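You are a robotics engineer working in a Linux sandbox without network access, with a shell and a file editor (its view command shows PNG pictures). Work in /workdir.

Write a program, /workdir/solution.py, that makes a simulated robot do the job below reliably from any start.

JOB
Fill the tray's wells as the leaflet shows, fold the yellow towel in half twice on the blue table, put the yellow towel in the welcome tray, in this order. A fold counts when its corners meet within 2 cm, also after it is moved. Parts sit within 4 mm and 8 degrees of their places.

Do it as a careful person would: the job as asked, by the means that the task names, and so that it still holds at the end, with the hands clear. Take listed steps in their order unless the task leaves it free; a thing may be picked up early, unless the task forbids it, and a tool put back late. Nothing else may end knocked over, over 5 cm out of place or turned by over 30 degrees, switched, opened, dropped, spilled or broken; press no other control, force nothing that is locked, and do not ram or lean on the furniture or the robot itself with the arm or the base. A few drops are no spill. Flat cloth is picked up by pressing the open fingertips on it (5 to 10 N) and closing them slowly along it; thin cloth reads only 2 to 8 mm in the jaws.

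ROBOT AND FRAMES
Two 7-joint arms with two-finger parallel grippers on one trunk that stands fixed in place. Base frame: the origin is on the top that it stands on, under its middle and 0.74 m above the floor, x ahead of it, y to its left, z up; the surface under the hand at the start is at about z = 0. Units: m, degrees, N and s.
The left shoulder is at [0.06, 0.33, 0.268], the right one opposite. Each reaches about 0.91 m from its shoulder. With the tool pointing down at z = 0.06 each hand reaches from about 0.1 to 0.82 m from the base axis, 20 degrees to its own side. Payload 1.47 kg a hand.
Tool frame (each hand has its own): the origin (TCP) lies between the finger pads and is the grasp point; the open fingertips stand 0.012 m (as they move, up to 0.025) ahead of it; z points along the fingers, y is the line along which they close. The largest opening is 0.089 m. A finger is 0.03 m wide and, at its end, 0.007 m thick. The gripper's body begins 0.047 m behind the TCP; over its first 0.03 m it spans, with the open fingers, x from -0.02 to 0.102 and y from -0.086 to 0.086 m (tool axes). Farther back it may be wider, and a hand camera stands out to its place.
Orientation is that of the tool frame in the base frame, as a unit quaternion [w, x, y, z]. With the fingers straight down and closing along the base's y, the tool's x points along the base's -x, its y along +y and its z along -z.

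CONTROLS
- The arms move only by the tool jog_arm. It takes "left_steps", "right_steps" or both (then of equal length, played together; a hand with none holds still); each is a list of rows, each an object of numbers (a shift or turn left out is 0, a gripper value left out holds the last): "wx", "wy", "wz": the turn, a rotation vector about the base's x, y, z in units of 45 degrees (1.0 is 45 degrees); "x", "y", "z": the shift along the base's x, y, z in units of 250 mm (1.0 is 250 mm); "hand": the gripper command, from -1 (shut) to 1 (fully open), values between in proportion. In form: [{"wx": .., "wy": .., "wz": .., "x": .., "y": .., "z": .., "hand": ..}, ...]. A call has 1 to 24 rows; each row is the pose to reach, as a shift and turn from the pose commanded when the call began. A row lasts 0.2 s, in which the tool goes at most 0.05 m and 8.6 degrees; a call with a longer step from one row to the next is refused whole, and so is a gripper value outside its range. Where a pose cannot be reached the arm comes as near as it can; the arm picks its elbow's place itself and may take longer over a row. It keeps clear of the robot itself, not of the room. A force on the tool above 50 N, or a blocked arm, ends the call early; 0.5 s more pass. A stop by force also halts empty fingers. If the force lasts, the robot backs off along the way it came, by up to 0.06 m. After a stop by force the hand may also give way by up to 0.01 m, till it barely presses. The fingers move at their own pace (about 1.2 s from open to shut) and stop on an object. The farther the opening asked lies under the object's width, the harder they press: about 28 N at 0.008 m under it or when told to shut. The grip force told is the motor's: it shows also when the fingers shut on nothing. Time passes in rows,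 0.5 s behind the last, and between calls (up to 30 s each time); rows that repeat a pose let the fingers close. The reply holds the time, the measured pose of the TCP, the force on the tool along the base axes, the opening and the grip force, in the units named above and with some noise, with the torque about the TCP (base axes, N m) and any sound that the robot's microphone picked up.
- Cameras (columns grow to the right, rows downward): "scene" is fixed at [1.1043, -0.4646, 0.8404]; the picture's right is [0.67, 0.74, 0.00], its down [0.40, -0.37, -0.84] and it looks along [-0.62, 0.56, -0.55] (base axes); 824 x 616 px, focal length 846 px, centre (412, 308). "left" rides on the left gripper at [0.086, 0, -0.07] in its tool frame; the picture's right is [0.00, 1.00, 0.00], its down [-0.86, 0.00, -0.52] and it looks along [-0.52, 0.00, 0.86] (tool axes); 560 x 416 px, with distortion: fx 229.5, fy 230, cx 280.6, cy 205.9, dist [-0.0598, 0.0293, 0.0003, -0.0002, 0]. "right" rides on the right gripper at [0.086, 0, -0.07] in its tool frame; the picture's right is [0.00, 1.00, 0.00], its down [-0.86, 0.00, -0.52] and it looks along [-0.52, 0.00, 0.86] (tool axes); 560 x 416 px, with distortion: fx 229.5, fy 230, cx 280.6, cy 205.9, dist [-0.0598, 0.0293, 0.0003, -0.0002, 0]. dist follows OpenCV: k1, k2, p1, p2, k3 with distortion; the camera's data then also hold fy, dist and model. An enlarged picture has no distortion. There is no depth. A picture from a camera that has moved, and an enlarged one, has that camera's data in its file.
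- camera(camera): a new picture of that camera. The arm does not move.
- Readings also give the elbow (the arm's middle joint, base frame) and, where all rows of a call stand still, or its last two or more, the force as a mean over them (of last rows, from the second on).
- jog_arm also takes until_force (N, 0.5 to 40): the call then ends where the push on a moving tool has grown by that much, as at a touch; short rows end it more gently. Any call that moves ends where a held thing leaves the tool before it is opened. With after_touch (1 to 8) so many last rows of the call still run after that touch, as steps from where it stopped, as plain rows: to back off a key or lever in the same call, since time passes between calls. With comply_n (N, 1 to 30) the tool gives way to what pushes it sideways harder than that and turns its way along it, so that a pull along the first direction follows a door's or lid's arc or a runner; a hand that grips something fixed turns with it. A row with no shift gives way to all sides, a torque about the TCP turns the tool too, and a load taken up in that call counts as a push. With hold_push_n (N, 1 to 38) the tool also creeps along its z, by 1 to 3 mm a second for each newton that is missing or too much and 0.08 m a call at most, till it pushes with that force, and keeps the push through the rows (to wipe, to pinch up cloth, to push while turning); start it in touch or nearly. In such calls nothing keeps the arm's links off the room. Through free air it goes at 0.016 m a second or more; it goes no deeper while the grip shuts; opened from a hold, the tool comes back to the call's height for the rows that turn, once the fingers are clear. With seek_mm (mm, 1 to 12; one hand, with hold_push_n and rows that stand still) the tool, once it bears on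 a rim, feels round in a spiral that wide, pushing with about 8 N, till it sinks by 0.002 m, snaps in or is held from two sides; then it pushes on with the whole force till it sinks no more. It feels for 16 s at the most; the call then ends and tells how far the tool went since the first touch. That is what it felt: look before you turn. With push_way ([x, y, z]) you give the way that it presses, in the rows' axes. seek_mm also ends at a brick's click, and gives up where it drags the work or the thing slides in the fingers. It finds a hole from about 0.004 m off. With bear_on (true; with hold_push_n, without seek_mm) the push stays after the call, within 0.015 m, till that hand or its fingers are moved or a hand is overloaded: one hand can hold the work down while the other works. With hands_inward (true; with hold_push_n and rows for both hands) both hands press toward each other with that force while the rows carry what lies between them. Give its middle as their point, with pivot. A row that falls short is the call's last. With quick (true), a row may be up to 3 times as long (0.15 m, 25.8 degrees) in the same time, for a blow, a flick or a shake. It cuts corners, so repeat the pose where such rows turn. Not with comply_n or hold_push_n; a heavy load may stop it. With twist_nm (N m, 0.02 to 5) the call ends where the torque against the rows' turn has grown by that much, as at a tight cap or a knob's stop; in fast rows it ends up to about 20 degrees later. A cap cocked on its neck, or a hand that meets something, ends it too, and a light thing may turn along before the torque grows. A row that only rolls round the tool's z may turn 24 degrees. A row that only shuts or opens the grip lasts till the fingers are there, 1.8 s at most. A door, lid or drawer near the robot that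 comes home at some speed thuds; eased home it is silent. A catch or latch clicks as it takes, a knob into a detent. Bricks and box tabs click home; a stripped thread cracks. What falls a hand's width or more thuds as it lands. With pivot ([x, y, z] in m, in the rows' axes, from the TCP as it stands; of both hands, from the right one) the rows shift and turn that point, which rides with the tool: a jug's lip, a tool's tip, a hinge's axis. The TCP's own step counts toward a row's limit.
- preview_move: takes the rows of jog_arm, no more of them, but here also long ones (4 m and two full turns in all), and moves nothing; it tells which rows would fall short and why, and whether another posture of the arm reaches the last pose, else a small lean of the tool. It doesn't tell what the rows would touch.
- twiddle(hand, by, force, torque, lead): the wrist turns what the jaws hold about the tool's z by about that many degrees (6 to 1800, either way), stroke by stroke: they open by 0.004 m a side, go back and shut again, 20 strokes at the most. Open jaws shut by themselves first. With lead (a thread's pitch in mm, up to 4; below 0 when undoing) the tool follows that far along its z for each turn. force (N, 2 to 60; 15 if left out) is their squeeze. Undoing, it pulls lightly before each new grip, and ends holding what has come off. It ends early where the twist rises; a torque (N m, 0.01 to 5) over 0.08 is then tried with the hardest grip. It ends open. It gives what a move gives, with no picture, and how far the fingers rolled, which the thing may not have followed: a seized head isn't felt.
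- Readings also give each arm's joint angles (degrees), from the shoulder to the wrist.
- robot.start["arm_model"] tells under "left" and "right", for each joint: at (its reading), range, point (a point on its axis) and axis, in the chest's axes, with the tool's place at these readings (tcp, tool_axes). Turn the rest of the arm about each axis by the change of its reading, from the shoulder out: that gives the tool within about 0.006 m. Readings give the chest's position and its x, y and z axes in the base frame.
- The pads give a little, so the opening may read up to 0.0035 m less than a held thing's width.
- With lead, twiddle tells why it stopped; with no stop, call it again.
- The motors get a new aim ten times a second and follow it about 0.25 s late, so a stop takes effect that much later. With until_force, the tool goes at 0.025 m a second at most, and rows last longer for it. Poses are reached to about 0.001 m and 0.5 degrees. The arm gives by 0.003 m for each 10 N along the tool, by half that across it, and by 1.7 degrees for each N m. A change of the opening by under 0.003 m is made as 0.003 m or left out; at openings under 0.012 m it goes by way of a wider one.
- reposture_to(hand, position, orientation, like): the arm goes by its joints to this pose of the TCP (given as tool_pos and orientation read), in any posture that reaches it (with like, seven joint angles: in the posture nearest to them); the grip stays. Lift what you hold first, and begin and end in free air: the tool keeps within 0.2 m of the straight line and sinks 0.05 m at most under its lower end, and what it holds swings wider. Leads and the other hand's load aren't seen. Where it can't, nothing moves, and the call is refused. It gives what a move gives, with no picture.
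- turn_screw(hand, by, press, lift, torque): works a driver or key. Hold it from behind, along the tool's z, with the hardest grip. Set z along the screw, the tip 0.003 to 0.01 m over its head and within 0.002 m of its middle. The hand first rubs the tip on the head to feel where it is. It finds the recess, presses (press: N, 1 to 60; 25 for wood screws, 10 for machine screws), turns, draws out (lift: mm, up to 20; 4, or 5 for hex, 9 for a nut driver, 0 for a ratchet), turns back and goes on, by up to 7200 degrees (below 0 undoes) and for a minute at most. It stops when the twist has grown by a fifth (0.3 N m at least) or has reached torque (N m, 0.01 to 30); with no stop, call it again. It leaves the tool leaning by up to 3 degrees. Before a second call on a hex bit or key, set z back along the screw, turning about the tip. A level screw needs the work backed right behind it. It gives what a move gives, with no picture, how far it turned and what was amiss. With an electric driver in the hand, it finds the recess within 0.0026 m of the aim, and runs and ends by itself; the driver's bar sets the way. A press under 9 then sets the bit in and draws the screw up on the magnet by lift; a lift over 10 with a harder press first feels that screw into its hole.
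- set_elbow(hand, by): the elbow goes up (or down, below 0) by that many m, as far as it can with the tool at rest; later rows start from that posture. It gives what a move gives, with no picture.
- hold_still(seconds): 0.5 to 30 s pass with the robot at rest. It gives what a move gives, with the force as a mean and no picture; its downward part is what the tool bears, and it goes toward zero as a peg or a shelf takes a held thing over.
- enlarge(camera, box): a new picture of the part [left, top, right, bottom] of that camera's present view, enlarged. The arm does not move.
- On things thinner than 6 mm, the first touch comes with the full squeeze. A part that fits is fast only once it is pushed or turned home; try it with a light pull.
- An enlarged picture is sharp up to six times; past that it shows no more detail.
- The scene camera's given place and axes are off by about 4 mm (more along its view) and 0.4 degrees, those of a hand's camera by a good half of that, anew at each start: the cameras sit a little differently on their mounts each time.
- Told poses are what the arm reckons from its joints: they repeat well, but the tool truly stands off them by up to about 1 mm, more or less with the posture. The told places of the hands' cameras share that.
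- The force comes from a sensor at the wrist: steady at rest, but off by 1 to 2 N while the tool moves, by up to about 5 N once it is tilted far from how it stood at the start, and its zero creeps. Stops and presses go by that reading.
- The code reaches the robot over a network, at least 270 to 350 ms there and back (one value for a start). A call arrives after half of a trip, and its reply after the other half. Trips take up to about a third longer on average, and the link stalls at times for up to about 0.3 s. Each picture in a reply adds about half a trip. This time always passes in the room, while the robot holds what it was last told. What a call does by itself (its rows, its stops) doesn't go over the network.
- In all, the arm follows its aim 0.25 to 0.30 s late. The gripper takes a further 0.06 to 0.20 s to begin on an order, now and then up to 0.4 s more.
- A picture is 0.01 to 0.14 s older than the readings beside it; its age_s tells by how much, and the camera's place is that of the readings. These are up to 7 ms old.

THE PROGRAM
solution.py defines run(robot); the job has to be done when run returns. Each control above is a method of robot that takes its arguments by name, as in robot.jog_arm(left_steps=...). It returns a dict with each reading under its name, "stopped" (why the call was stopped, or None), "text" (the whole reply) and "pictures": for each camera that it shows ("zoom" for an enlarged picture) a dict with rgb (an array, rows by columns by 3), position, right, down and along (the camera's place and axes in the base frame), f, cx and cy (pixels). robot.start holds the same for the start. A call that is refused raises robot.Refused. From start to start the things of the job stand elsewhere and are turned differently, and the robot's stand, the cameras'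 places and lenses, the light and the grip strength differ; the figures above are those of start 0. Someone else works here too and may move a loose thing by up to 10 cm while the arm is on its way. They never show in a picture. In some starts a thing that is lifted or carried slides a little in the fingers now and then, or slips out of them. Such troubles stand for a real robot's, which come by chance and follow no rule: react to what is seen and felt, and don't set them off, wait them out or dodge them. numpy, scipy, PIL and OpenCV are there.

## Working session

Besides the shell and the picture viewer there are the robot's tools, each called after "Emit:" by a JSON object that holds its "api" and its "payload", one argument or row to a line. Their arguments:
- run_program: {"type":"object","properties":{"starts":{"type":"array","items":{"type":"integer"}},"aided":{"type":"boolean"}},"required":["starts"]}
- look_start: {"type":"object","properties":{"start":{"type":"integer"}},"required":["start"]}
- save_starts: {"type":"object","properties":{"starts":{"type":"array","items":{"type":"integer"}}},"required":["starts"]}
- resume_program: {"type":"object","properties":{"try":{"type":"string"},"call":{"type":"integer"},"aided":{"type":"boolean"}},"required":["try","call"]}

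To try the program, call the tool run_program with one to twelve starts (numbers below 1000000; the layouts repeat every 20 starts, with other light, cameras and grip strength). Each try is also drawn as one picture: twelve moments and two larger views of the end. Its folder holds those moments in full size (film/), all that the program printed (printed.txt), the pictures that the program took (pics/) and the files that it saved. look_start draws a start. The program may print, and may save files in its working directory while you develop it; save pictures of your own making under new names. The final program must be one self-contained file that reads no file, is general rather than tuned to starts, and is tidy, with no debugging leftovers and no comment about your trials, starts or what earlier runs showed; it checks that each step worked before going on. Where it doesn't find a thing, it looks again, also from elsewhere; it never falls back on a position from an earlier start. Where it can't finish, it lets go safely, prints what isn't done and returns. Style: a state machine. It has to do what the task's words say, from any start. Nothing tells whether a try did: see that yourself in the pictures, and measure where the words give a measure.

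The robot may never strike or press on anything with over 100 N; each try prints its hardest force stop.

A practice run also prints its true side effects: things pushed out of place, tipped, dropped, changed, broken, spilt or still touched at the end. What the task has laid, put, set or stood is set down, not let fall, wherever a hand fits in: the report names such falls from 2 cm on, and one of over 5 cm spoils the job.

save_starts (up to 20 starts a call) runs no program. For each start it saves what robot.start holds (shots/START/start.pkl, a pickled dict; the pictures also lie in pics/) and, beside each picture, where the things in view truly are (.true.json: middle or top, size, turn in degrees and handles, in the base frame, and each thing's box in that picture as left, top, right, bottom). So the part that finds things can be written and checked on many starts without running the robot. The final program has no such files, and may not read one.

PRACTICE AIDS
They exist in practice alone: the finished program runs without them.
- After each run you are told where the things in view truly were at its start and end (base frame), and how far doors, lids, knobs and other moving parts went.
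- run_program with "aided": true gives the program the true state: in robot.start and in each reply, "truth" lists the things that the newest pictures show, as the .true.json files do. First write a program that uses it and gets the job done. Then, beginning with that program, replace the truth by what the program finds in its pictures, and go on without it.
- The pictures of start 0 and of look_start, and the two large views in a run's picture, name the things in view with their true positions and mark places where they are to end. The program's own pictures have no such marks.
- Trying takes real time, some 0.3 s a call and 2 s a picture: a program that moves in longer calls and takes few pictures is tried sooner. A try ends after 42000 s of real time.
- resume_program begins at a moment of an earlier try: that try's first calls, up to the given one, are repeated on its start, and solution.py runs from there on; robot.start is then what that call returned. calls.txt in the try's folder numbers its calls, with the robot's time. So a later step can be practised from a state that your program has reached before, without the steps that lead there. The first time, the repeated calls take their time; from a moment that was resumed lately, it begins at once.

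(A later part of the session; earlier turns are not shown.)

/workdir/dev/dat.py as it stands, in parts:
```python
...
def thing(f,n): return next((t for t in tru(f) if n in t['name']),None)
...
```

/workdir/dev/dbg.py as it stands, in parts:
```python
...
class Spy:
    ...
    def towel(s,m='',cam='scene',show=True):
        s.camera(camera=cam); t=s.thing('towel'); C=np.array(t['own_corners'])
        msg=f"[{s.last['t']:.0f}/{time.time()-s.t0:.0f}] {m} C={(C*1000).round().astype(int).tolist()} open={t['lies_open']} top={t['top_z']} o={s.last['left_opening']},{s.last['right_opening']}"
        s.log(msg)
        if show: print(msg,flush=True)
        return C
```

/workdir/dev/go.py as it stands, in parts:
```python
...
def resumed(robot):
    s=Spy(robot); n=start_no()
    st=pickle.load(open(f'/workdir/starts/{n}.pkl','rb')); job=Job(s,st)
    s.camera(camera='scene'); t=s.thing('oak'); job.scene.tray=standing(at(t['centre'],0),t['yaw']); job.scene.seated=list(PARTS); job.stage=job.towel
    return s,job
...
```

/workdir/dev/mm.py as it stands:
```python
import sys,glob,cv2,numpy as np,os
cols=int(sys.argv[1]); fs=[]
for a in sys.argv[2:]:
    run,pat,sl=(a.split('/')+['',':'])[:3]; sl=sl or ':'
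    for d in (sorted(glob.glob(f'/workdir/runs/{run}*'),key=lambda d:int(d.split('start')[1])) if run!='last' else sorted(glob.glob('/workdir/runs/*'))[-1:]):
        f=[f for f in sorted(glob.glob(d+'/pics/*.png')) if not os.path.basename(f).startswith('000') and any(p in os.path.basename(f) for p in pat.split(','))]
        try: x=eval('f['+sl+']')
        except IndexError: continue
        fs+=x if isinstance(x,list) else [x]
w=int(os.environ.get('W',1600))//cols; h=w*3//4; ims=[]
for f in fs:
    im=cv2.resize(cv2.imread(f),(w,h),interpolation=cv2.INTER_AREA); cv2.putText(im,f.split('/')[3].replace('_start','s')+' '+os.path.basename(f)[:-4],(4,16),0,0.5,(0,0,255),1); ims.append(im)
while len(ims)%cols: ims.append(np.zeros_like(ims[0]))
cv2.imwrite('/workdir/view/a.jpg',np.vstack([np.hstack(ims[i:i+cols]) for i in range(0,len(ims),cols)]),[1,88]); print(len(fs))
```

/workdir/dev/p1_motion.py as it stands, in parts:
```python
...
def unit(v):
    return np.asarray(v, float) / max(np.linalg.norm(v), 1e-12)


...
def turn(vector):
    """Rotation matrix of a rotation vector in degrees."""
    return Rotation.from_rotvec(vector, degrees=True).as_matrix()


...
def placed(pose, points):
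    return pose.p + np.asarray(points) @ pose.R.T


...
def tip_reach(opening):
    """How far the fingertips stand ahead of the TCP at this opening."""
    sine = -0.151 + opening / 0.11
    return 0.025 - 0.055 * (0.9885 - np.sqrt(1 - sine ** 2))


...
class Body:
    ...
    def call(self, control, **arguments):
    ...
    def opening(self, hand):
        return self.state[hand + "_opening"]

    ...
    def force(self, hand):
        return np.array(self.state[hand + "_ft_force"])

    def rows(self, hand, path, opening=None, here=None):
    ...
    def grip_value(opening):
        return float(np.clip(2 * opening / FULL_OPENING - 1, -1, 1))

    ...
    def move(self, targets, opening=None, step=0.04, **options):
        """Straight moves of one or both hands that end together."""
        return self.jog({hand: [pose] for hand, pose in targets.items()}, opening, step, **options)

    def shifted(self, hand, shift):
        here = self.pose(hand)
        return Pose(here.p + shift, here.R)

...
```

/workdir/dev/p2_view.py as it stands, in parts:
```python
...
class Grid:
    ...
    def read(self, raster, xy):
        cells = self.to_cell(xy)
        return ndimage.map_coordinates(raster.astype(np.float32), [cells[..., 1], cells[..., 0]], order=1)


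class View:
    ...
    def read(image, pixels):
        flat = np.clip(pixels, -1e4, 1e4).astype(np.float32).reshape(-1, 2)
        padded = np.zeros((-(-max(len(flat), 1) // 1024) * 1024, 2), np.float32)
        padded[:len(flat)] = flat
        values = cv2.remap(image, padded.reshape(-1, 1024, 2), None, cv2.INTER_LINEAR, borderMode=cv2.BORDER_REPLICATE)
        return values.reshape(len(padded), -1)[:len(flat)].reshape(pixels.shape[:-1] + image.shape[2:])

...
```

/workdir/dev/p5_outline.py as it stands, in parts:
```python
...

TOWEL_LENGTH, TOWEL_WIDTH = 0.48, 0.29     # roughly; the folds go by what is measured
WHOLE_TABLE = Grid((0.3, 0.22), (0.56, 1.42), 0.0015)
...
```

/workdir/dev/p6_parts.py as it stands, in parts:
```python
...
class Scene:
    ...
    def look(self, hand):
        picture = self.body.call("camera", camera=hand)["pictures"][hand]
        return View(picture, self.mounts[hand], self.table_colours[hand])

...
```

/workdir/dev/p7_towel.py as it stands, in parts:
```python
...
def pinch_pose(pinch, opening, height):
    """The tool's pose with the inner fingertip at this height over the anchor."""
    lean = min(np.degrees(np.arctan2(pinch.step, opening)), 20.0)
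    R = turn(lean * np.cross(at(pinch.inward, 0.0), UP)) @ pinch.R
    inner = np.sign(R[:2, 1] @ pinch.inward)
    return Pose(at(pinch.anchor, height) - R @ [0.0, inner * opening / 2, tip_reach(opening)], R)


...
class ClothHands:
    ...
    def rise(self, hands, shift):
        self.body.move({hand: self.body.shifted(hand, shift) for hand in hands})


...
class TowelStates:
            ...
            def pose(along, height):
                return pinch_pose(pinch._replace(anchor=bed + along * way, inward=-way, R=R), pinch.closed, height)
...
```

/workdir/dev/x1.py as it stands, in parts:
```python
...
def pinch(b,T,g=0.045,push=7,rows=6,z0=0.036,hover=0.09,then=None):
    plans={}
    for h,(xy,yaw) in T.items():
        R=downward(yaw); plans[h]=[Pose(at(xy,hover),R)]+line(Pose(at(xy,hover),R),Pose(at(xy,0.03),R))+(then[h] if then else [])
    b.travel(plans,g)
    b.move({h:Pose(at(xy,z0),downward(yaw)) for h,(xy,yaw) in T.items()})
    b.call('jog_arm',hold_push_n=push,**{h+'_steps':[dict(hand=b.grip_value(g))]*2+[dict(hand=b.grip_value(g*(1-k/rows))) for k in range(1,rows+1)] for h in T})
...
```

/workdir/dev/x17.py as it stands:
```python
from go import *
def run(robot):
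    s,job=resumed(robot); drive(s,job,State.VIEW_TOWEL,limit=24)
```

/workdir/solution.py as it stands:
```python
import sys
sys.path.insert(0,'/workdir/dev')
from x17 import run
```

```bash
cd /workdir; cat dev/p4_plan.py; dev/lg 031 200 | sed -n 1,75p
```

```text
from p3c_find import *
#<
# ----------------------------------------------------------------------------
# Planning how a part is taken and set down
# ----------------------------------------------------------------------------

CLEAR_HEIGHT = 0.115         # what is higher than this passes over all parts
SPARE_OPENING = 0.022

# hold: the tool's pose in the part's frame; width: the part's in the jaws; goal: the pose where it is set down
Carry = namedtuple("Carry", "part hand hold width goal into_well")


def finger_balls(opening):
    levels = [(tip_reach(opening) - 0.006, 0.004, 0.006), (0.002, 0.006, 0.007), (-0.016, 0.01, 0.01), (-0.036, 0.02, 0.014)]
    return np.array([[x * (0.015 - radius), side * (opening / 2 + out), z, radius]
                     for z, out, radius in levels for side in (-1, 1) for x in (-1, 1)])


def hand_room(tool, opening, pillars):
    """The least gap between the hand and the pillars or the furniture."""
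    balls = np.vstack([finger_balls(opening), HAND_BALLS])
    points = placed(tool, balls[:, :3])
    gaps = np.minimum(pillar_gaps(points, pillars), furniture_gaps(points + 0.012 * UP))
    return float((gaps - balls[:, 3]).min())


def open_for(width):
    return min(width + SPARE_OPENING, 0.085)


def over(tool, lowest):
    """The tool raised so far that a point now at the height `lowest` is clear of all parts."""
    return raised(tool, CLEAR_HEIGHT - lowest)


def tip_height(tool):
    return placed(tool, [[-0.015, 0.0, 0.025], [0.015, 0.0, 0.025]])[:, 2].min()


def pick_path(tool):
    hover = over(tool, tip_height(tool))
    return [hover] + polyline([hover, tool, over(tool, 0.0)])


def set_path(tool):
    hover = over(tool, 0.0)
    return [hover] + line(hover, tool)


def holds(part, pose, hand, pillars):
    """Ways to take the part where it is, the best first, as (hold, width)."""
    lying = not is_upright(pose)
    floor = placed(pose, part.points)[:, 2].min()
    options = []
    for pitch in (55, -45, 45, 65, -35, 35) if lying else (0, -12, -24, 12, 24, 36, -36):
        for spin in np.arange(0.0, 360.0, min(part.step, 90)):
            hold = Pose((0.55 * part.height if lying else part.grip_height) * UP, downward(spin, pitch))
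            tool = compose(pose, hold)
            if abs(tool.R[2, 1]) > 0.13 or tool.R[2, 2] > -0.5:
                continue
            tool = raised(tool, max(0.0, floor + 0.002 - tip_height(tool)))
            width = part.width(hold.R[:, 1])
            room = hand_room(tool, open_for(width), pillars)
            wrist = abs(wrap(heading(tool.R[:, 1]) + 90.0 - azimuth(hand, tool.p)))
            if room > 0.0:
                merit = 4 * min(room, 0.014) - 1e-4 * wrist - 1e-3 * abs(abs(pitch) - 45 * lying) + 0.1 * width
                options.append((merit, compose(inverse(pose), tool), width))
    return [option[1:] for option in sorted(options, key=lambda option: -option[0])]


def well_goals(part, tray, hold, width, pillars):
    """Poses of the part in its well for this hold, those first that let the camera see the well."""
    if not -0.45 < hold.R[2, 0] < 0.25:
        return []
    options = []
    for spin in np.arange(0.0, 360.0, part.step):
        goal = seat(part, tray, spin)
        tool = compose(goal, hold)
        room = hand_room(tool, width + 0.012, pillars)
        aside = abs(wrap(heading(tool.R[:, 1]) + 90.0 - heading(-tray.R[:, 1])))
        if room > 0.002:
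            options.append((4 * min(room, 0.012) - 2e-4 * aside, goal))
    return [goal for _, goal in sorted(options, key=lambda option: -option[0])]


def table_goals(hold, hand, pillars):
    """Free places in the table's middle where the left hand can take a part well."""
    spots = Grid((0.31, -0.03), (0.2, 0.36), 0.02).points(0.0).reshape(-1, 3)
    room = np.minimum(pillar_gaps(spots, pillars), 0.085)
    goals = []
    for spot in spots[np.argsort(np.linalg.norm(spots - [0.33, 0.0, 0.0], axis=1) - 8 * room)[:4]]:
        for wrist in (0, 30, -30, 60, -60, 150, -150, 100, -100):
            goal = standing(spot, azimuth(hand, spot) + wrist - heading(hold.R[:, 1]) - 90.0)
            if hand_room(compose(goal, hold), 0.08, pillars) > 0.006:
                goals.append(goal)
    return goals


def carry_path(hand, take, put):
    lift, lower = pick_path(take), set_path(put)
    return lift + arc(hand, lift[-1], lower[0]) + lower[1:]


def plan_carry(body, part, pose, tray, pillars, shunned, aside=False):
    """Straight into the well if the left hand can do that, else (or if told `aside`) to a better place on the table."""
    known = {}

    def can_set(hand, tool):
        key = (hand, *np.round(tool.p, 3), *np.round(tool.R.ravel(), 2))
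        if key not in known:
            known[key] = not shunned(hand, tool) and body.can_do(hand, set_path(tool))
        return known[key]

    def options(hand, into_well):
        for hold, width in holds(part, pose, hand, pillars):
            tool = compose(pose, hold)
            goals = well_goals(part, tray, hold, width, pillars) if into_well else table_goals(hold, hand, pillars)
            if goals and not shunned(hand, tool) and body.can_do(hand, pick_path(tool)):
                feasible = (goal for goal in goals if can_set(hand, compose(goal, hold)))
                yield from (Carry(part, hand, hold, width, goal, into_well) for goal in itertools.islice(feasible, 3))

    ways = [(hand, False) for hand in sorted(HANDS, key=lambda hand: abs(np.linalg.norm(pose.p[:2] - SHOULDER[hand]) - 0.45))]
    if is_upright(pose) and not aside:
        ways.insert(0, ("left", True))
    for hand, into_well in ways:
        if np.linalg.norm(pose.p[:2] - SHOULDER[hand]) > 0.8:
            continue
        first = None
        for carry in itertools.islice(options(hand, into_well), 24):
            if body.can_do(hand, carry_path(hand, compose(pose, carry.hold), compose(carry.goal, carry.hold))):
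                return carry
            first = first or carry
        if first:
            return first
    return None
# VIEW_TOWEL 1
2 t=208/12 {left11, right11}  |l [0.4499, 0.1691, 0.3297] o=0.0452 F=[0.0, -0.3, -0.2] e=0.12 |r [0.4491, -0.1719, 0.329] o=0.0447 F=[0.1, 0.2, 0.3] e=0.11
# DRAW_OUT 4
5 t=208/19 preview_move {left11}  every row is in reach
6 t=213/26 {left10}  |l [0.43, 0.579, 0.3194] o=0.0452 F=[-0.1, -0.2, -0.4] e=0.08
7 t=217/33 {right9}  |r [0.3185, 0.1295, 0.1047] o=0.0447 F=[0.2, 0.0, 0.4] e=0.16
9 t=220/41 {right2}  |r [0.3189, 0.1254, 0.0589] o=0.0447 F=[0.0, 0.2, 0.4] e=0.17
10 t=222/55 {right9, 'until_force': 5}  |r [0.3198, 0.1246, 0.0328] o=0.0447 F=[0.6, 0.1, 2.7] e=0.18 STOP 8 right: 
11 t=225/78 {'hold_push_n': 8, right8}  |r [0.3109, 0.1439, 0.0321] o=0.0068 F=[0.7, -0.3, 8.9] e=0.18
12 t=230/138 {right24}  |r [0.3592, -0.1258, 0.1469] o=0.0057 F=[0.3, 0.4, 0.0] e=0.04
13 t=232/158 {right4}  |r [0.3582, -0.252, 0.0536] o=0.0057 F=[-0.3, 0.1, 0.0] e=0.06
14 t=234/175 {right1}  |r [0.3593, -0.2517, 0.0543] o=0.0504 F=[0.1, 0.0, 0.3] e=0.06
15 t=235/180 {right3}  |r [0.3593, -0.2517, 0.1542] o=0.0504 F=[0.4, 0.2, 0.1] e=-0.02
# VIEW_TOWEL 15
16 t=239/189 {left10, right10}  |l [0.4494, 0.1716, 0.3294] o=0.0452 F=[-0.1, -0.3, -0.2] e=0.11 |r [0.4497, -0.1696, 0.3296] o=0.0452 F=[0.4, 0.4, 0.1] e=0.11
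# SPREAD 18
19 t=244/204 {left6, right6}  |l [0.3189, 0.1092, 0.1044] o=0.0452 F=[-0.2, -0.1, -0.2] e=0.01 |r [0.3671, -0.2726, 0.104] o=0.0452 F=[0.2, 0.3, 0.2] e=0.02
22 t=246/213 {left2, right2}  |l [0.3176, 0.111, 0.059] o=0.0452 F=[-0.3, -0.1, -0.4] e=0.06 |r [0.3695, -0.2701, 0.0588] o=0.0452 F=[0.0, 0.1, 0.2] e=0.07
23 t=248/231 {left9, 'until_force': 5}  |l [0.3186, 0.1098, 0.0288] o=0.0452 F=[-0.4, -0.1, 2.6] e=0.11 STOP 9 left: 
24 t=251/251 {right9, 'until_force': 5}  |r [0.3701, -0.2696, 0.0306] o=0.0452 F=[0.3, -0.3, 3.1] e=0.10 STOP 9 right: 
25 t=254/280 {'hold_push_n': 8, left8, right8}  |l [0.3228, 0.0895, 0.0295] o=0.0057 F=[-0.5, 1.8, 11.0] e=0.13 |r [0.3681, -0.2492, 0.0308] o=0.0068 F=[0.1, 0.7, 8.7] e=0.10
26 t=258/328 {left12, right12}  |l [0.5273, 0.1677, 0.3371] o=0.0052 F=[0.1, -0.5, -0.7] e=0.13 |r [0.5281, -0.1665, 0.336] o=0.0065 F=[0.2, 0.3, -0.2] e=0.13
27 t=261/353 {left4, right4, 'until_force': 2}  |l [0.5283, 0.2052, 0.3385] o=0.0052 F=[0.1, -2.2, -0.7] e=0.12 |r [0.5288, -0.2048, 0.3379] o=0.0065 F=[0.1, 2.0, -0.3] e=0.12 STOP 2 right: 
28 t=265/404 {left14, right14}  |l [0.2164, 0.2027, 0.0445] o=0.0052 F=[-0.2, -1.8, -0.4] e=0.00 |r [0.2153, -0.2035, 0.0456] o=0.0065 F=[0.4, 1.7, 0.7] e=0.03
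29 t=267/421 {left1, right1}  |l [0.2157, 0.2031, 0.0441] o=0.0497 F=[-0.2, -0.5, 0.0] e=0.00 |r [0.2148, -0.2036, 0.0455] o=0.0504 F=[0.2, 0.5, 0.3] e=0.03
30 t=269/428 {left3, right3}  |l [0.2062, 0.2031, 0.125] o=0.0497 F=[0.0, -0.4, 0.4] e=-0.09 |r [0.2047, -0.2032, 0.1249] o=0.0504 F=[0.3, 0.6, 0.3] e=-0.06
# VIEW_TOWEL 30
31 t=272/434 {left8, right8}  |l [0.4489, 0.17, 0.3289] o=0.0447 F=[-0.3, -0.3, -0.3] e=0.12 |r [0.45, -0.1701, 0.3295] o=0.0455 F=[0.2, 0.2, 0.1] e=0.12
# SPREAD 33
34 t=276/446 reposture_to {'hand': 'right'}  |r [0.4243, -0.2124, 0.4369] o=0.0455 F=[0.4, 0.2, 0.4] e=0.06
35 t=278/452 reposture_to {'hand': 'right'}  |r [0.4585, -0.1451, 0.2604] o=0.0455 F=[0.3, 0.2, 0.1] e=0.24
36 t=282/459 {left9, right9}  |l [0.361, 0.0488, 0.1042] o=0.0447 F=[-0.1, -0.3, -0.1] e=0.10 |r [0.2031, -0.2434, 0.1024] o=0.0455 F=[0.4, 0.3, 0.3] e=0.01
39 t=284/465 {left2, right2}  |l [0.3589, 0.0477, 0.0591] o=0.0447 F=[-0.1, -0.2, -0.2] e=0.14 |r [0.204, -0.2448, 0.0584] o=0.0455 F=[0.5, 0.3, 0.4] e=-0.00
40 t=287/474 {left9, 'until_force': 5}  |l [0.3591, 0.0481, 0.0277] o=0.0447 F=[-0.1, -0.3, 2.3] e=0.17 STOP 9 left: 
41 t=290/489 {right9, 'until_force': 5}  |r [0.2049, -0.2439, 0.03] o=0.0439 F=[0.5, 0.2, 4.3] e=0.01 STOP 8 right: 
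42 t=292/511 {'hold_push_n': 8, left8, right8}  |l [0.3495, 0.0311, 0.0281] o=0.0057 F=[-0.2, 1.9, 9.3] e=0.17 |r [0.2165, -0.2274, 0.0306] o=0.0057 F=[0.5, 1.3, 7.5] e=0.05
43 t=296/547 {left13, right13}  |l [0.5287, 0.1413, 0.3363] o=0.0047 F=[-0.3, -0.5, -0.7] e=0.14 |r [0.529, -0.1403, 0.3381] o=0.0039 F=[0.0, 0.4, -0.1] e=0.27
44 t=299/581 {left4, right4, 'until_force': 2}  |l [0.528, 0.2003, 0.3384] o=0.0047 F=[-0.2, -2.1, -0.7] e=0.12 |r [0.529, -0.1998, 0.3392] o=0.0044 F=[0.4, 2.4, 0.0] e=0.25 STOP 2 left: 
45 t=303/619 {left14, right14}  |l [0.2154, 0.1989, 0.0445] o=0.0047 F=[0.2, -1.3, -0.1] e=0.01 |r [0.2145, -0.1982, 0.0447] o=0.0039 F=[0.7, 1.4, 0.2] e=0.17
46 t=305/644 {left1, right1}  |l [0.2159, 0.1982, 0.0447] o=0.0491 F=[-0.1, -0.1, -0.1] e=0.01 |r [0.215, -0.1982, 0.0449] o=0.0497 F=[0.2, 0.3, 0.4] e=0.17
47 t=306/658 {left3, right3}  |l [0.2065, 0.198, 0.1244] o=0.0491 F=[-0.5, 0.0, -0.5] e=-0.08 |r [0.2046, -0.1984, 0.1247] o=0.0497 F=[0.0, 0.4, 0.4] e=0.16
# VIEW_TOWEL 47
48 t=310/667 {left8, right8}  |l [0.4492, 0.1708, 0.3301] o=0.0452 F=[-0.2, -0.3, -0.2] e=0.11 |r [0.4502, -0.1692, 0.329] o=0.0447 F=[0.2, 0.3, 0.2] e=0.26
# FIRST_FOLD 50
51 t=313/682 {left6, right6}  |l [0.3594, 0.2392, 0.1035] o=0.0452 F=[-0.2, 0.0, 0.0] e=0.01 |r [0.4222, -0.183, 0.1044] o=0.0447 F=[0.2, 0.2, 0.3] e=0.23
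54 t=317/695 {left2, right2}  |l [0.3642, 0.2391, 0.059] o=0.0452 F=[-0.2, -0.3, -0.1] e=0.06 |r [0.4263, -0.1835, 0.0589] o=0.0447 F=[0.1, 0.2, 0.2] e=0.23
55 t=319/709 {left9, 'until_force': 5}  |l [0.3654, 0.239, 0.0275] o=0.0452 F=[-0.1, 0.4, 2.7] e=0.10 STOP 9 left: 
56 t=322/736 {right9, 'until_force': 5}  |r [0.4265, -0.1833, 0.0277] o=0.0447 F=[-0.1, -0.3, 3.1] e=0.24 STOP 9 right: 
57 t=324/771 {'hold_push_n': 8, left8, right8}  |l [0.3703, 0.2176, 0.0281] o=0.0057 F=[-0.7, -2.1, 8.8] e=0.11 |r [0.4241, -0.1631, 0.0284] o=0.006 F=[0.1, -0.7, 8.4] e=0.25
58 t=328/828 {left11, right11}  |l [0.5278, 0.1889, 0.3368] o=0.0047 F=[0.0, -0.4, -0.4] e=0.12 |r [0.5289, -0.1883, 0.3365] o=0.0044 F=[0.1, 0.4, -0.2] e=0.25
59 t=330/856 {left3, right3, 'until_force': 2}  |l [0.5278, 0.1991, 0.3364] o=0.0047 F=[-0.1, -2.0, -0.5] e=0.12 |r [0.529, -0.1985, 0.3375] o=0.0044 F=[0.3, 1.7, -0.1] e=0.25 STOP 1 left: 
60 t=333/923 {left14, right14}  |l [0.3496, 0.1967, 0.1154] o=0.0047 F=[-0.3, -0.7, -1.2] e=-0.04 |r [0.3497, -0.1979, 0.1138] o=0.0044 F=[0.1, 0.9, 0.1] e=0.16
63 t=337/993 {left5, right5}  |l [0.4333, 0.2136, 0.0427] o=0.0047 F=[-0.3, -0.3, -0.3] e=0.15 |r [0.4442, -0.1798, 0.0425] o=0.0044 F=[0.3, 0.4, 1.0] e=0.24
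64 t=339/1026 {left6, 'until_force': 2}  |l [0.4336, 0.2131, 0.0337] o=0.0047 F=[-0.3, -0.2, 1.2] e=0.16 STOP 4 left: 
65 t=340/1056 {right6, 'until_force': 2}  |r [0.4447, -0.1797, 0.0331] o=0.0044 F=[0.2, 0.1, 2.2] e=0.25 STOP 4 right: 
66 t=343/1091 {'hold_push_n': 3, left6, right6}  |l [0.4327, 0.2383, 0.0311] o=0.0556 F=[-0.5, -1.0, 0.4] e=0.15 |r [0.4446, -0.204, 0.0306] o=0.0556 F=[0.1, 0.9, 1.0] e=0.23
67 t=345/1107 {left2, right2}  |l [0.4337, 0.2388, 0.1098] o=0.0551 F=[-0.2, -0.2, -0.1] e=0.08 |r [0.4446, -0.2046, 0.1104] o=0.0551 F=[0.4, 0.2, 0.1] e=0.21
# CHECK_STRIP 67
70 t=348/1120 {left6, right6}  |l [0.4497, 0.1695, 0.3303] o=0.0452 F=[-0.1, -0.2, 0.1] e=0.11 |r [0.4505, -0.17, 0.3302] o=0.0452 F=[0.5, 0.2, 0.2] e=0.25
# SECOND_FOLD 72
73 t=348/1127 preview_move {right12}  every row is in reach
74 t=353/1135 {right11}  |r [0.3295, -0.6202, 0.3198] o=0.0452 F=[0.2, 0.1, 0.1] e=-0.03
75 t=353/1137 preview_move {left24}  every row is in reach
76 t=356/1147 {left11}  |l [0.4061, -0.2182, 0.099] o=0.0603 F=[-0.4, -0.3, 0.4] e=0.24
78 t=358/1156 {left2}  |l [0.4073, -0.218, 0.0546] o=0.0603 F=[-0.3, -0.5, 0.0] e=0.25
79 t=361/1183 {left9, 'until_force': 5}  |l [0.4062, -0.2185, 0.0251] o=0.0603 F=[-0.1, -0.2, 2.6] e=0.25 STOP 9 left: 
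80 {'hold_push_n': 8, left9} REFUSED row 7 steps farther than a row can; nothing moved
# RECOVER 80
81 t=363/1207 hold_still {'seconds': 0.5} 
82 t=364/1228 {left1}  |l [0.4077, -0.218, 0.0264] o=0.0504 F=[-0.6, 1.0, 5.1] e=0.25
83 t=366/1245 {left2}  |l [0.4066, -0.2181, 0.1048] o=0.0497 F=[-0.2, -0.6, 0.7] e=0.24
# VIEW_TOWEL 83
84 t=369/1254 {left11, right11}  |l [0.4502, 0.17, 0.3288] o=0.0445 F=[-0.5, -0.4, -0.1] e=0.11 |r [0.4496, -0.1699, 0.3303] o=0.0452 F=[0.2, 0.3, 0.1] e=0.25
# FIRST_FOLD 86
87 t=372/1267 {left6, right6}  |l [0.4319, 0.2274, 0.104] o=0.0445 F=[-0.4, -0.5, 0.1] e=0.09 |r [0.4406, -0.2121, 0.1031] o=0.0452 F=[0.4, 0.3, 0.5] e=0.21
```

```bash
cd /workdir; ls runs/031_start1/pics/*.png | xargs -n1 basename | tr '\n' ' '; echo; sed -n 108,125p runs/031_start1/calls.txt | cut -c1-150; wc -l runs/031_start1/calls.txt; cat dev/dat.py
```

```text
140_left.png 141_scene.png 143_left.png 144_right.png 149_right.png 159_left.png 160_right.png 163_left.png 164_right.png 177_left.png 178_right.png 182_left.png 183_right.png 196_left.png 197_right.png 199_left.png 200_right.png 209_left.png 210_right.png 217_left.png 218_right.png 220_left.png 221_right.png 227_left.png 235_left.png 236_right.png 238_left.png 239_right.png 248_left.png 249_right.png 255_left.png 256_right.png 259_left.png 260_right.png 269_left.png 270_right.png 276_left.png 277_right.png 280_left.png 281_right.png 289_left.png 298_left.png 299_right.png 303_left.png 313_left.png 314_right.png 316_left.png 317_right.png 
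108 197.9 s jog_arm
109 199.6 s jog_arm
110 199.9 s camera
111 200.5 s preview_move
112 202.3 s jog_arm
113 202.7 s camera
114 203.5 s camera
115 207.6 s jog_arm
116 207.9 s camera
117 208.5 s camera
118 209.7 s preview_move
119 213.4 s jog_arm
120 216.9 s jog_arm
121 217.3 s camera
122 219.6 s jog_arm
123 222.1 s jog_arm
124 224.6 s jog_arm
125 230.3 s jog_arm
287 runs/031_start1/calls.txt
from tl import *
import re
def notes(run='011',kind=None,name=None):
    out=[]
    for d in sorted(glob.glob(f'/workdir/runs/{run}_*'),key=lambda d:int(d.split('start')[1])):
        fs=[f for f in sorted(glob.glob(d+'/pics/*.png')) if not os.path.basename(f).startswith('000')]; k=-1
        for l in open(d+'/log.txt'):
            w=l.split()
            if len(w)>2 and w[2] in('camera','enlarge'): k+=1
            if w[0]=='#' and (kind is None or w[1]==kind) and (name is None or w[2]==name):
                if k<len(fs): out.append((int(d.split('start')[1]),w[1],w[2],fs[k]))
    return out
def tru(f):
    p=f.replace('.png','.true.json')
    return json.load(open(p)) if os.path.exists(p) else []
def thing(f,n): return next((t for t in tru(f) if n in t['name']),None)
from p3c_find import *
PN={p.name:p for p in PARTS}
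def tpose(f,n):
    t=thing(f,n)
    return None if t is None else standing(at(t['centre'],0 if n=='oak' else t['centre'][2]-PN[n].height/2),t['yaw'])
def view_of(f,mount=None):
    if 'zoom' in f:
        fs=sorted(glob.glob(os.path.dirname(f)+'/*.png')); return View(pic(f),mount,View(pic(fs[fs.index(f)-1])).table_colour)
    return View(pic(f),mount)
def tool_of(v):
    A=np.array([[0,1,0],[-0.857,0,-0.515],[-0.515,0,0.857]]); R=v.told_axes.T@Rotation.from_matrix(A).as_matrix(); return Pose(v.told_position-R@CAMERA_IN_TOOL,R)
def draw(v,items,scale=3,box=None):
    im=np.clip(v.rgb,0,255).astype(np.uint8)[...,::-1]; P=[v.project(placed(pose,sk(v,pose)[0])) for sk,pose in items]
    if box is None:
        c=(P[0].min(0)+P[0].max(0))/2; h=int(187/scale); box=np.array([c[0]-h,c[1]-h,c[0]+h,c[1]+h]).round().astype(int)
    M=np.array([[scale,0,-box[0]*scale],[0,scale,-box[1]*scale]],float); im=cv2.warpAffine(np.ascontiguousarray(im),M,(int((box[2]-box[0])*scale),int((box[3]-box[1])*scale)),flags=cv2.INTER_CUBIC)
    for p,c in zip(P,[(0,0,255),(255,0,255),(0,255,255)]*3):
        for q in p: cv2.circle(im,tuple(((q-box[:2])*scale*8).round().astype(int).tolist()),6,c,-1,cv2.LINE_AA,3)
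    return im
MO=pickle.load(open('/workdir/dev/mounts2.pkl','rb'))
S12=(0,2,4,5,6,8,9,10,11,12,14,17)
def cam_of(f): return 'left' if 'left' in os.path.basename(f) or 'zoom' in f else 'right' if 'right' in os.path.basename(f) else 'scene'
def mview(s,f): return view_of(f,MO.get((s,cam_of(f))))
def survey_files(s): return [x for x in sorted(glob.glob(f'/workdir/runs/011_start{s}/pics/*.png')) if '000' not in os.path.basename(x)][:4]
```

```bash
cd /workdir; W=1680 python3 dev/mm.py 3 031/196_,197_,209_,210_,217_,218_,220_,221_,227_/:
```

```text
9
```

View /workdir/view/a.jpg

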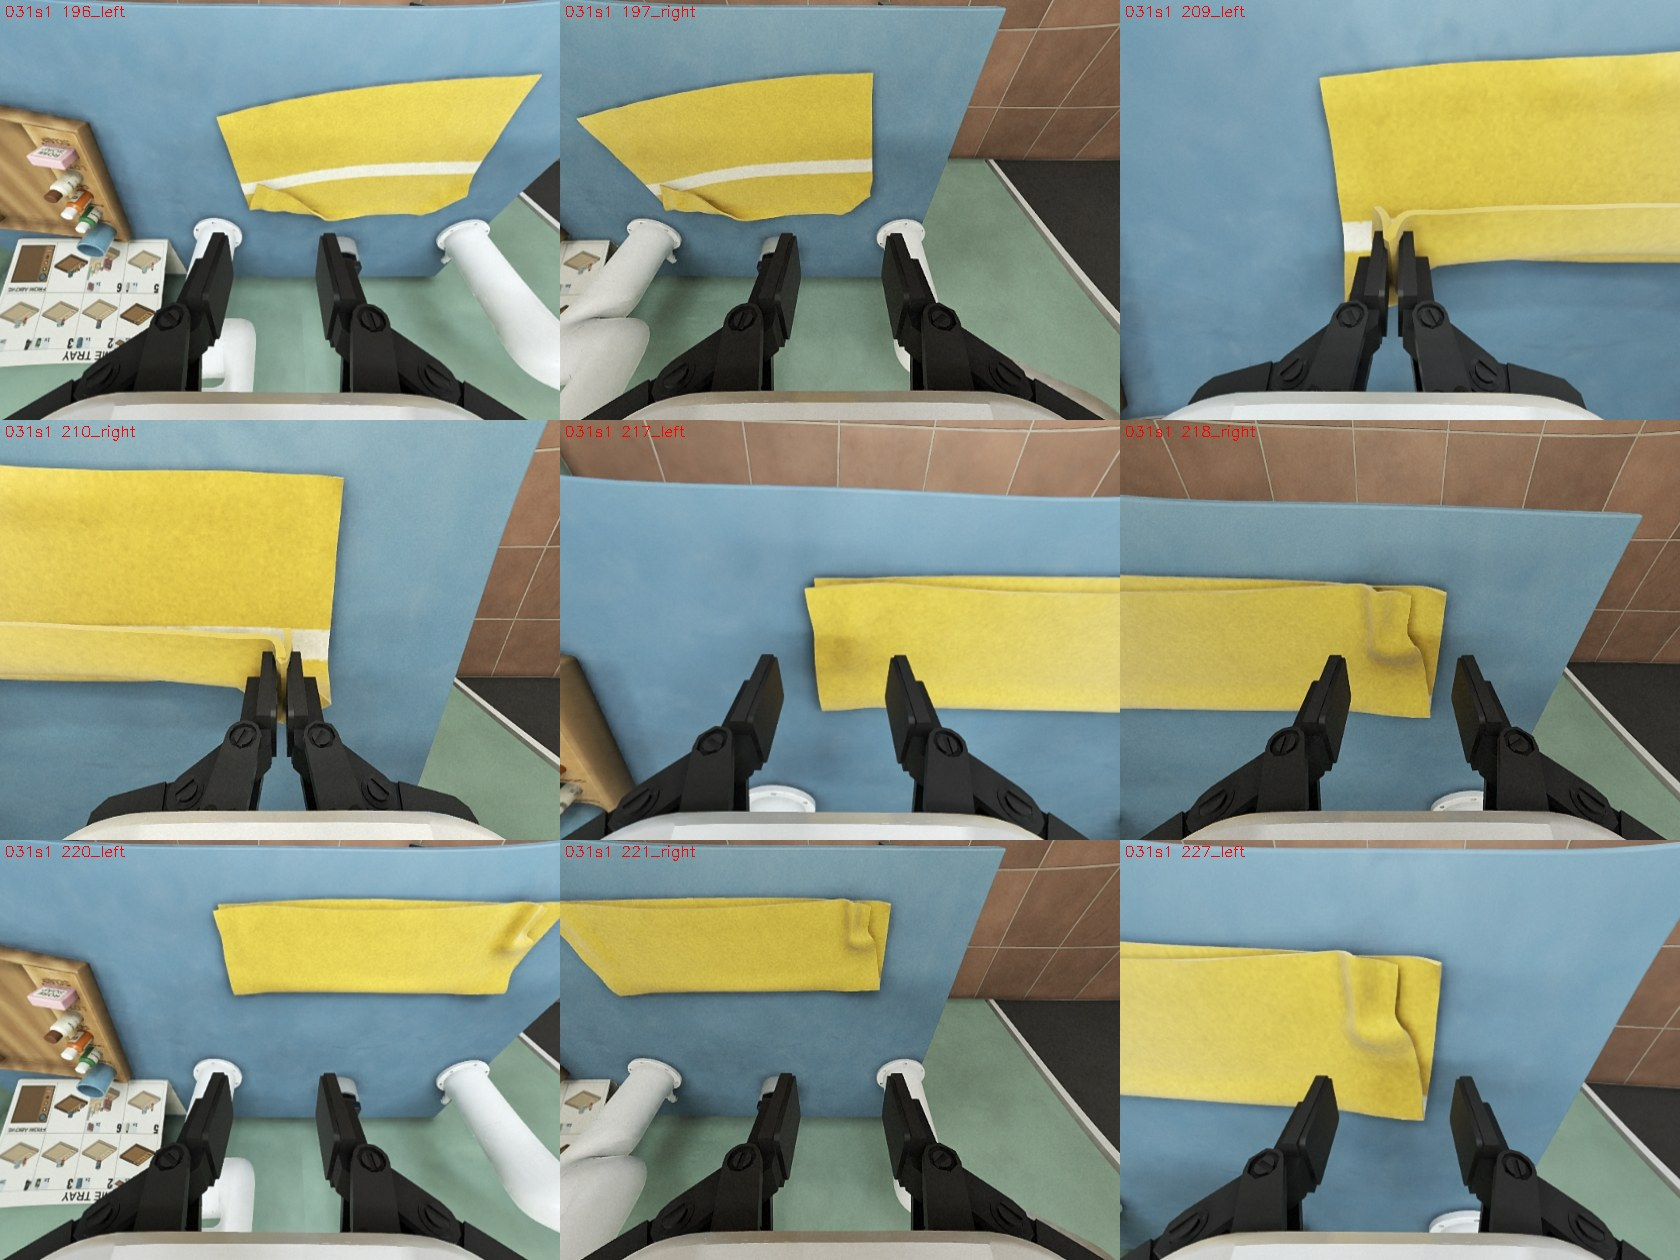

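```bash
cd /workdir/dev; python3 - <<'E'
s=open('p7_towel.py').read()
s=s.replace("lean = min(np.degrees(np.arctan2(pinch.step, opening)), 20.0)","lean = np.degrees(np.arctan2(pinch.step, max(opening, 0.03)))")
open('p7_towel.py','w').write(s)
s=open('p5_outline.py').read()
s=s.replace("TOWEL_LENGTH, TOWEL_WIDTH = 0.48, 0.29 ","TOWEL_LENGTH, TOWEL_WIDTH = 0.495, 0.3 ")
open('p5_outline.py','w').write(s)
E
sed -n 170,182p ../runs/031_start1/calls.txt; cat x13.py | head -30; cat x4.py | head -30
cat > x18.py <<'E'
from go import *
def variant(): return eval(open('/workdir/dev/variant.txt').read())
def gaps(s):
    C=np.array(s.thing('towel')['own_corners'])*1000
    L=C[C[:,1]>0]; R=C[C[:,1]<0]; L=L[np.argsort(L[:,2])]; R=R[np.argsort(R[:,2])]
    return f"top-bottom left {(L[1]-L[0]).round()} right {(R[1]-R[0]).round()} lengths {np.linalg.norm(L[0]-R[0]):.0f} {np.linalg.norm(L[1]-R[1]):.0f}"
def run(robot):
    s,job=resumed(robot); b=job.body; V=variant(); print(V)
    along=unit((b.pose('left').p-b.pose('right').p)[:2])
    lean=V.get('lean',0); push=V.get('push',3); n=V.get('rows',6); op=V.get('opening',0.055); extra=V.get('extra',0.0)
    tilt={h:turn(lean*np.cross(at(-SIDE[h]*along,0),UP)) for h in HANDS}
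    if lean:
        tgt={}
        for h in HANDS:
            P=b.pose(h); tip=placed(P,[0,0,0.025]); R=tilt[h]@P.R; tgt[h]=Pose(tip-R@[0,0,0.025],R)
        b.move(tgt)
    for h in HANDS: b.move({h:b.shifted(h,-0.03*UP)},step=0.005,until_force=V.get('touch',2))
    steps={}
    for h in HANDS:
        R=b.pose(h).R; out=at(SIDE[h]*along,0); sg=np.sign(R[:,1]@out); rows=[]
        us=[0.0]*V.get('wait',0)+list(np.linspace(0,1,n))+[1.0]
        for u in us:
            o=0.005+u*(op-0.005)
            d=u*(op-0.005+extra)*out-R@[0,sg*(o-0.005)/2,(tip_reach(o)-tip_reach(0.005))*V.get('comp',0.7)]
            rows.append(dict(x=d[0]/0.25,y=d[1]/0.25,z=d[2]/0.25,hand=b.grip_value(o if u>0 else 0)))
        steps[h+'_steps']=rows
    r=b.call('jog_arm',hold_push_n=push,**steps); print(r['stopped'],[(b.pose(h).p.round(4),b.force(h)) for h in HANDS])
    job.towel.cloth.rise(HANDS,0.08*UP)
    for h in HANDS: job.scene.look(h)
    print(gaps(s))
E
echo "dict(lean=3,push=6,rows=10,wait=2)" > variant.txt
echo "import sys; sys.path.insert(0,'/workdir/dev')
from x18 import run" > ../solution.py
```

```text
170 324.5 s jog_arm
171 327.9 s jog_arm
172 329.6 s jog_arm
173 333.4 s jog_arm
174 333.8 s camera
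175 334.4 s camera
176 337.2 s jog_arm
177 338.9 s jog_arm
178 340.5 s jog_arm
179 342.6 s jog_arm
180 344.7 s jog_arm
181 345.0 s camera
182 345.6 s camera
from x12 import *
import os
def variant():
    f='/workdir/dev/variant.txt'; v=open(f).read().split(); open(f,'w').write(' '.join(v[1:])); print('variant',v[0]); return v[0]
def run(robot):
    V=variant(); s,b=setup(robot); C=corners(s); h='right'
    b.travel({'left':[Pose(np.array([0.40,0.52,0.30]),downward(10))]})
    A=(C[1,:2]+C[2,:2])/2; Bc=(C[0,:2]+C[3,:2])/2; u=unit(Bc-A); n=np.array([-u[1],u[0]]); L=np.linalg.norm(Bc-A); axis=np.cross(UP,at(u,0))
    def P(d,side,z,lean,R): return Pose(at(A+d*u-side*n,z),turn(lean*axis)@R)
    if V=='1':
        R=downward(heading(n)); side=0.05
        path=[P(d,side,z,l,R) for d,z,l in ((0.06,0.08,5),(0.13,0.15,15),(0.25,0.19,25),(0.36,0.14,35),(L-0.08,0.075,40),(L-0.035,0.045,40))]
        apin(b,{h:(A+0.032*u-side*n,R,0.022*u)},g=0.05,z0=0.045,then={h:polyline([P(0.05,side,0.03,0,R)]+path)})
    else:
        R=downward(heading(-u)); side=0.06
        path=[P(d,side,z,l,R) for d,z,l in ((0.04,0.08,-10),(0.12,0.16,15),(0.24,0.20,40),(0.36,0.15,60),(L-0.06,0.085,68),(L-0.025,0.055,68))]
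        apin(b,{h:(A+0.008*u-side*n,turn(-28*axis)@R,0*u)},g=0.05,z0=0.045,then={h:polyline([P(0.01,side,0.03,-28,R)]+path)})
    st(s,'pinched',h)
    b.jog({h:polyline([b.pose(h)]+path[:3])}); print(zoom(s,b.pose(h).p-0.06*UP,0.16))
    b.jog({h:polyline([b.pose(h)]+path[3:5])}); print(zoom(s,b.pose(h).p,0.13)); st(s,'near',h)
    b.move({h:path[5]}); print(zoom(s,b.pose(h).p,0.13),b.opening(h)); st(s,'down',h)
    b.grip([h],0.05); print(zoom(s,b.pose(h).p,0.13)); b.move({h:b.shifted(h,-0.04*b.pose(h).R[:,2]+0.03*UP)}); print(zoom(s,at(Bc-0.1*u-0.07*n,0.02),0.16))
    b.travel({h:[Pose(at(Bc-0.08*u,0.22),downward(0,-15))]}); st(s,'done',h); print(s.thing('towel'))
from p2_view import *
from dbg import Spy
from x1 import both
def zoom(s,p,half=0.07):
    v=View(s.scene); c=v.project(p); h=half*v.focal[0]/np.linalg.norm(p-v.position)
    box=[int(c[0]-h*4/3),int(c[1]-h),int(c[0]+h*4/3),int(c[1]+h)]
    box=[max(box[0],0),max(box[1],0),min(box[2],824),min(box[3],616)]
    r=s.enlarge(camera='scene',box=box)
    try: return (np.array(s.thing('towel')['own_corners'])*1000).round().astype(int).tolist()
    except Exception: return None
def setup(robot):
    s=Spy(robot); b=Body(s); s.scene=s.camera(camera='scene')['pictures']['scene']; return s,b
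def corners(s): return np.array(s.thing('towel')['own_corners'])
def pin(b,T,g=0.045,push=8,rows=4,z0=0.04,hover=0.1,low=0.018,then=None):
    """T: hand -> (xy,R)"""
    b.travel({h:[Pose(at(xy,hover),R)]+polyline([Pose(at(xy,hover),R),Pose(at(xy,0.03),R)]+(then[h] if then else [])) for h,(xy,R) in T.items()},g)
    b.move({h:Pose(at(xy,z0),R) for h,(xy,R) in T.items()})
    for h,(xy,R) in T.items(): b.move({h:Pose(at(xy,low),R)},step=0.005,until_force=5)
    z={h:b.pose(h).p[2].round(4) for h in T}
    b.call('jog_arm',hold_push_n=push,**{h+'_steps':[dict(hand=b.grip_value(g))]*2+[dict(hand=b.grip_value(g*(1-k/rows))) for k in range(1,rows+1)] for h in T})
    print('  pinch',{h:(float(z[h]),float(b.pose(h).p[2]),b.opening(h)) for h in T})
    return z
def run(robot):
    s,b=setup(robot); h='right'
    for name,inside,g,ang in (('a',0.025,0.045,0),('b',0.008,0.045,0),('c',0.025,0.045,90),('d',0.012,0.06,45)):
        C=corners(s); c=C[0,:2]; bis=heading(unit(C[1,:2]-c)+unit(C[3,:2]-c))
        yaw=wrap(bis+ang+90-20,180)+20
        xy=c+inside*direction(bis)
        print(name,'before',(C[0]*1000).round(),round(bis),round(yaw))
        z=pin(b,{h:(xy,downward(yaw))},g=g); p=b.pose(h)
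```

Emit:
{"api": "resume_program", "payload": {
  "try": "031_start1",
  "call": 176,
  "aided": true
}}

```text
start 1: the program ran to its end; ended at 349 s after 8 calls; force stops 0; side effects: none; picture: runs/032_start1/film.png
truly, at the start (base frame, m): oak welcome tray middle [0.244, 0.678, 0.017], turned 78.0 degrees; blue tooth tumbler middle [0.172, 0.04, 0.043], turned -26.0 degrees; little shampoo bottle middle [0.265, 0.028, 0.039], turned 55.0 degrees; little gel bottle middle [0.367, -0.09, 0.043], turned -115.0 degrees; little lotion bottle middle [0.479, 0.158, 0.046], turned -24.0 degrees; wrapped rose soap middle [0.322, 0.038, 0.031], turned 79.0 degrees; yellow towel middle [0.284, 0.238, 0.022], its own corners [[0.196, 0.189, 0.009], [0.313, 0.321, 0.003], [0.296, 0.258, 0.064], [0.343, 0.087, 0.003]], 25% lying open; blue table top [0.17, 0.3, 0.0], turned 90.0 degrees; welcome tray top [0.251, 0.715, 0.006], turned 78.0 degrees
truly, at the end (base frame, m): oak welcome tray middle [0.244, 0.678, 0.017], turned 78.0 degrees; blue tooth tumbler middle [0.109, 0.599, 0.049], turned 27.0 degrees; little shampoo bottle middle [0.175, 0.586, 0.045], turned -173.0 degrees; little gel bottle middle [0.226, 0.575, 0.049], turned -66.0 degrees; little lotion bottle middle [0.277, 0.564, 0.052], turned -13.0 degrees; wrapped rose soap middle [0.33, 0.554, 0.037], turned 78.0 degrees; yellow towel middle [0.392, 0.011, 0.006], its own corners [[0.46, -0.205, 0.009], [0.451, 0.262, 0.004], [0.457, 0.256, 0.003], [0.46, -0.241, 0.011]], 51% lying open; blue table top [0.17, 0.3, 0.0], turned 90.0 degrees; welcome tray top [0.252, 0.715, 0.006], turned 78.0 degrees
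{'lean': 3, 'push': 6, 'rows': 10, 'wait': 2}
None [(array([0.4329, 0.2392, 0.0311]), array([-0.4, -0.4, -0.1])), (array([ 0.4456, -0.2056,  0.0301]), array([0.5, 0.5, 0.9]))]
top-bottom left [-6.  6.  1.] right [  0. -36.   2.] lengths 461 503
```

```bash
cd /workdir; dev/lg 032; W=1400 python3 dev/mm.py 2 032/left,right/-2:
```

```text
2 t=340/29 {left1, right1}  |l [0.4337, 0.2144, 0.0425] o=0.0047 F=[-0.4, -0.4, 0.2] e=0.14 |r [0.445, -0.1812, 0.0428] o=0.0044 F=[-0.1, 0.5, 0.6] e=0.24
3 t=342/48 {left6, 'until_force': 2}  |l [0.4339, 0.2149, 0.0335] o=0.0047 F=[-0.3, -0.6, 1.5] e=0.15 STOP 4 left: 
4 t=343/67 {right6, 'until_force': 2}  |r [0.4454, -0.181, 0.033] o=0.0044 F=[0.3, 0.1, 2.2] e=0.24 STOP 4 right: 
5 t=347/105 {'hold_push_n': 6, left13, right13}  |l [0.4329, 0.2392, 0.0311] o=0.0551 F=[-0.4, -0.4, -0.1] e=0.15 |r [0.4456, -0.2056, 0.0301] o=0.0549 F=[0.5, 0.5, 0.9] e=0.22
6 t=348/113 {left2, right2}  |l [0.4326, 0.2393, 0.1124] o=0.0551 F=[0.0, 0.0, -0.1] e=0.08 |r [0.4454, -0.2063, 0.1113] o=0.0549 F=[0.2, -0.1, 0.4] e=0.20
2
```

View /workdir/view/a.jpg

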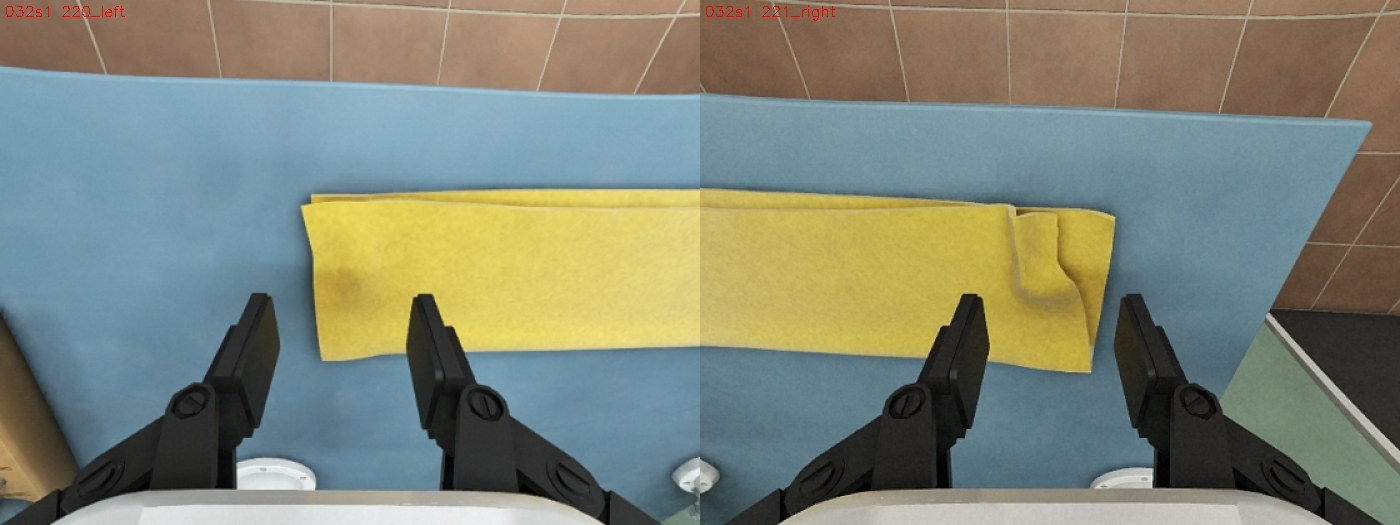

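```bash
cd /workdir/dev; cat > x19.py <<'E'
from x18 import *
def peek(s,h): s.enlarge(camera=h,box=[190,150,370,285])
def run(robot):
    s,job=resumed(robot); b=job.body; V=variant(); print(V)
    along=unit((b.pose('left').p-b.pose('right').p)[:2])
    lean=V.get('lean',0); op=V.get('opening',0.055); extra=V.get('extra',0.0)
    tilt={h:turn(lean*np.cross(at(-SIDE[h]*along,0),UP)) for h in HANDS}
    tgt={}
    for h in HANDS:
        P=b.pose(h); tip=placed(P,[0,0,0.025]); R=tilt[h]@P.R; tgt[h]=Pose(tip-R@[0,0,0.025]-0.004*UP,R)
    b.move(tgt); peek(s,'right')
    for h in HANDS: b.move({h:b.shifted(h,-0.03*UP)},step=0.005,until_force=V.get('touch',2))
    peek(s,'right')
    P0={h:b.pose(h) for h in HANDS}
    for us in V.get('us',[(0.0,0.15,0.3),(0.45,0.6),(0.8,1.0)]):
        steps={}
        for h in HANDS:
            R=P0[h].R; out=at(SIDE[h]*along,0); sg=np.sign(R[:,1]@out); rows=[]
            for u in us:
                o=0.005+u*(op-0.005)
                d=P0[h].p-b.pose(h).p-V.get('deeper',0.001)*UP+u*(op-0.005+extra)*out-R@[0,sg*(o-0.005)/2,(tip_reach(o)-tip_reach(0.005))*V.get('comp',1.0)]
                rows.append(dict(x=d[0]/0.25,y=d[1]/0.25,z=d[2]/0.25,hand=b.grip_value(o if u>0 else 0)))
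            steps[h+'_steps']=rows
        r=b.call('jog_arm',**steps); print(r['stopped'],[(b.pose(h).p.round(4).tolist(),b.opening(h),b.force(h).tolist()) for h in HANDS])
        peek(s,'right')
    job.towel.cloth.rise(HANDS,0.08*UP)
    for h in HANDS: job.scene.look(h)
    print(gaps(s))
E
echo "dict(lean=3,deeper=0.0015)" > variant.txt
echo "import sys; sys.path.insert(0,'/workdir/dev')
from x19 import run" > ../solution.py
```

```text
(no output)
```

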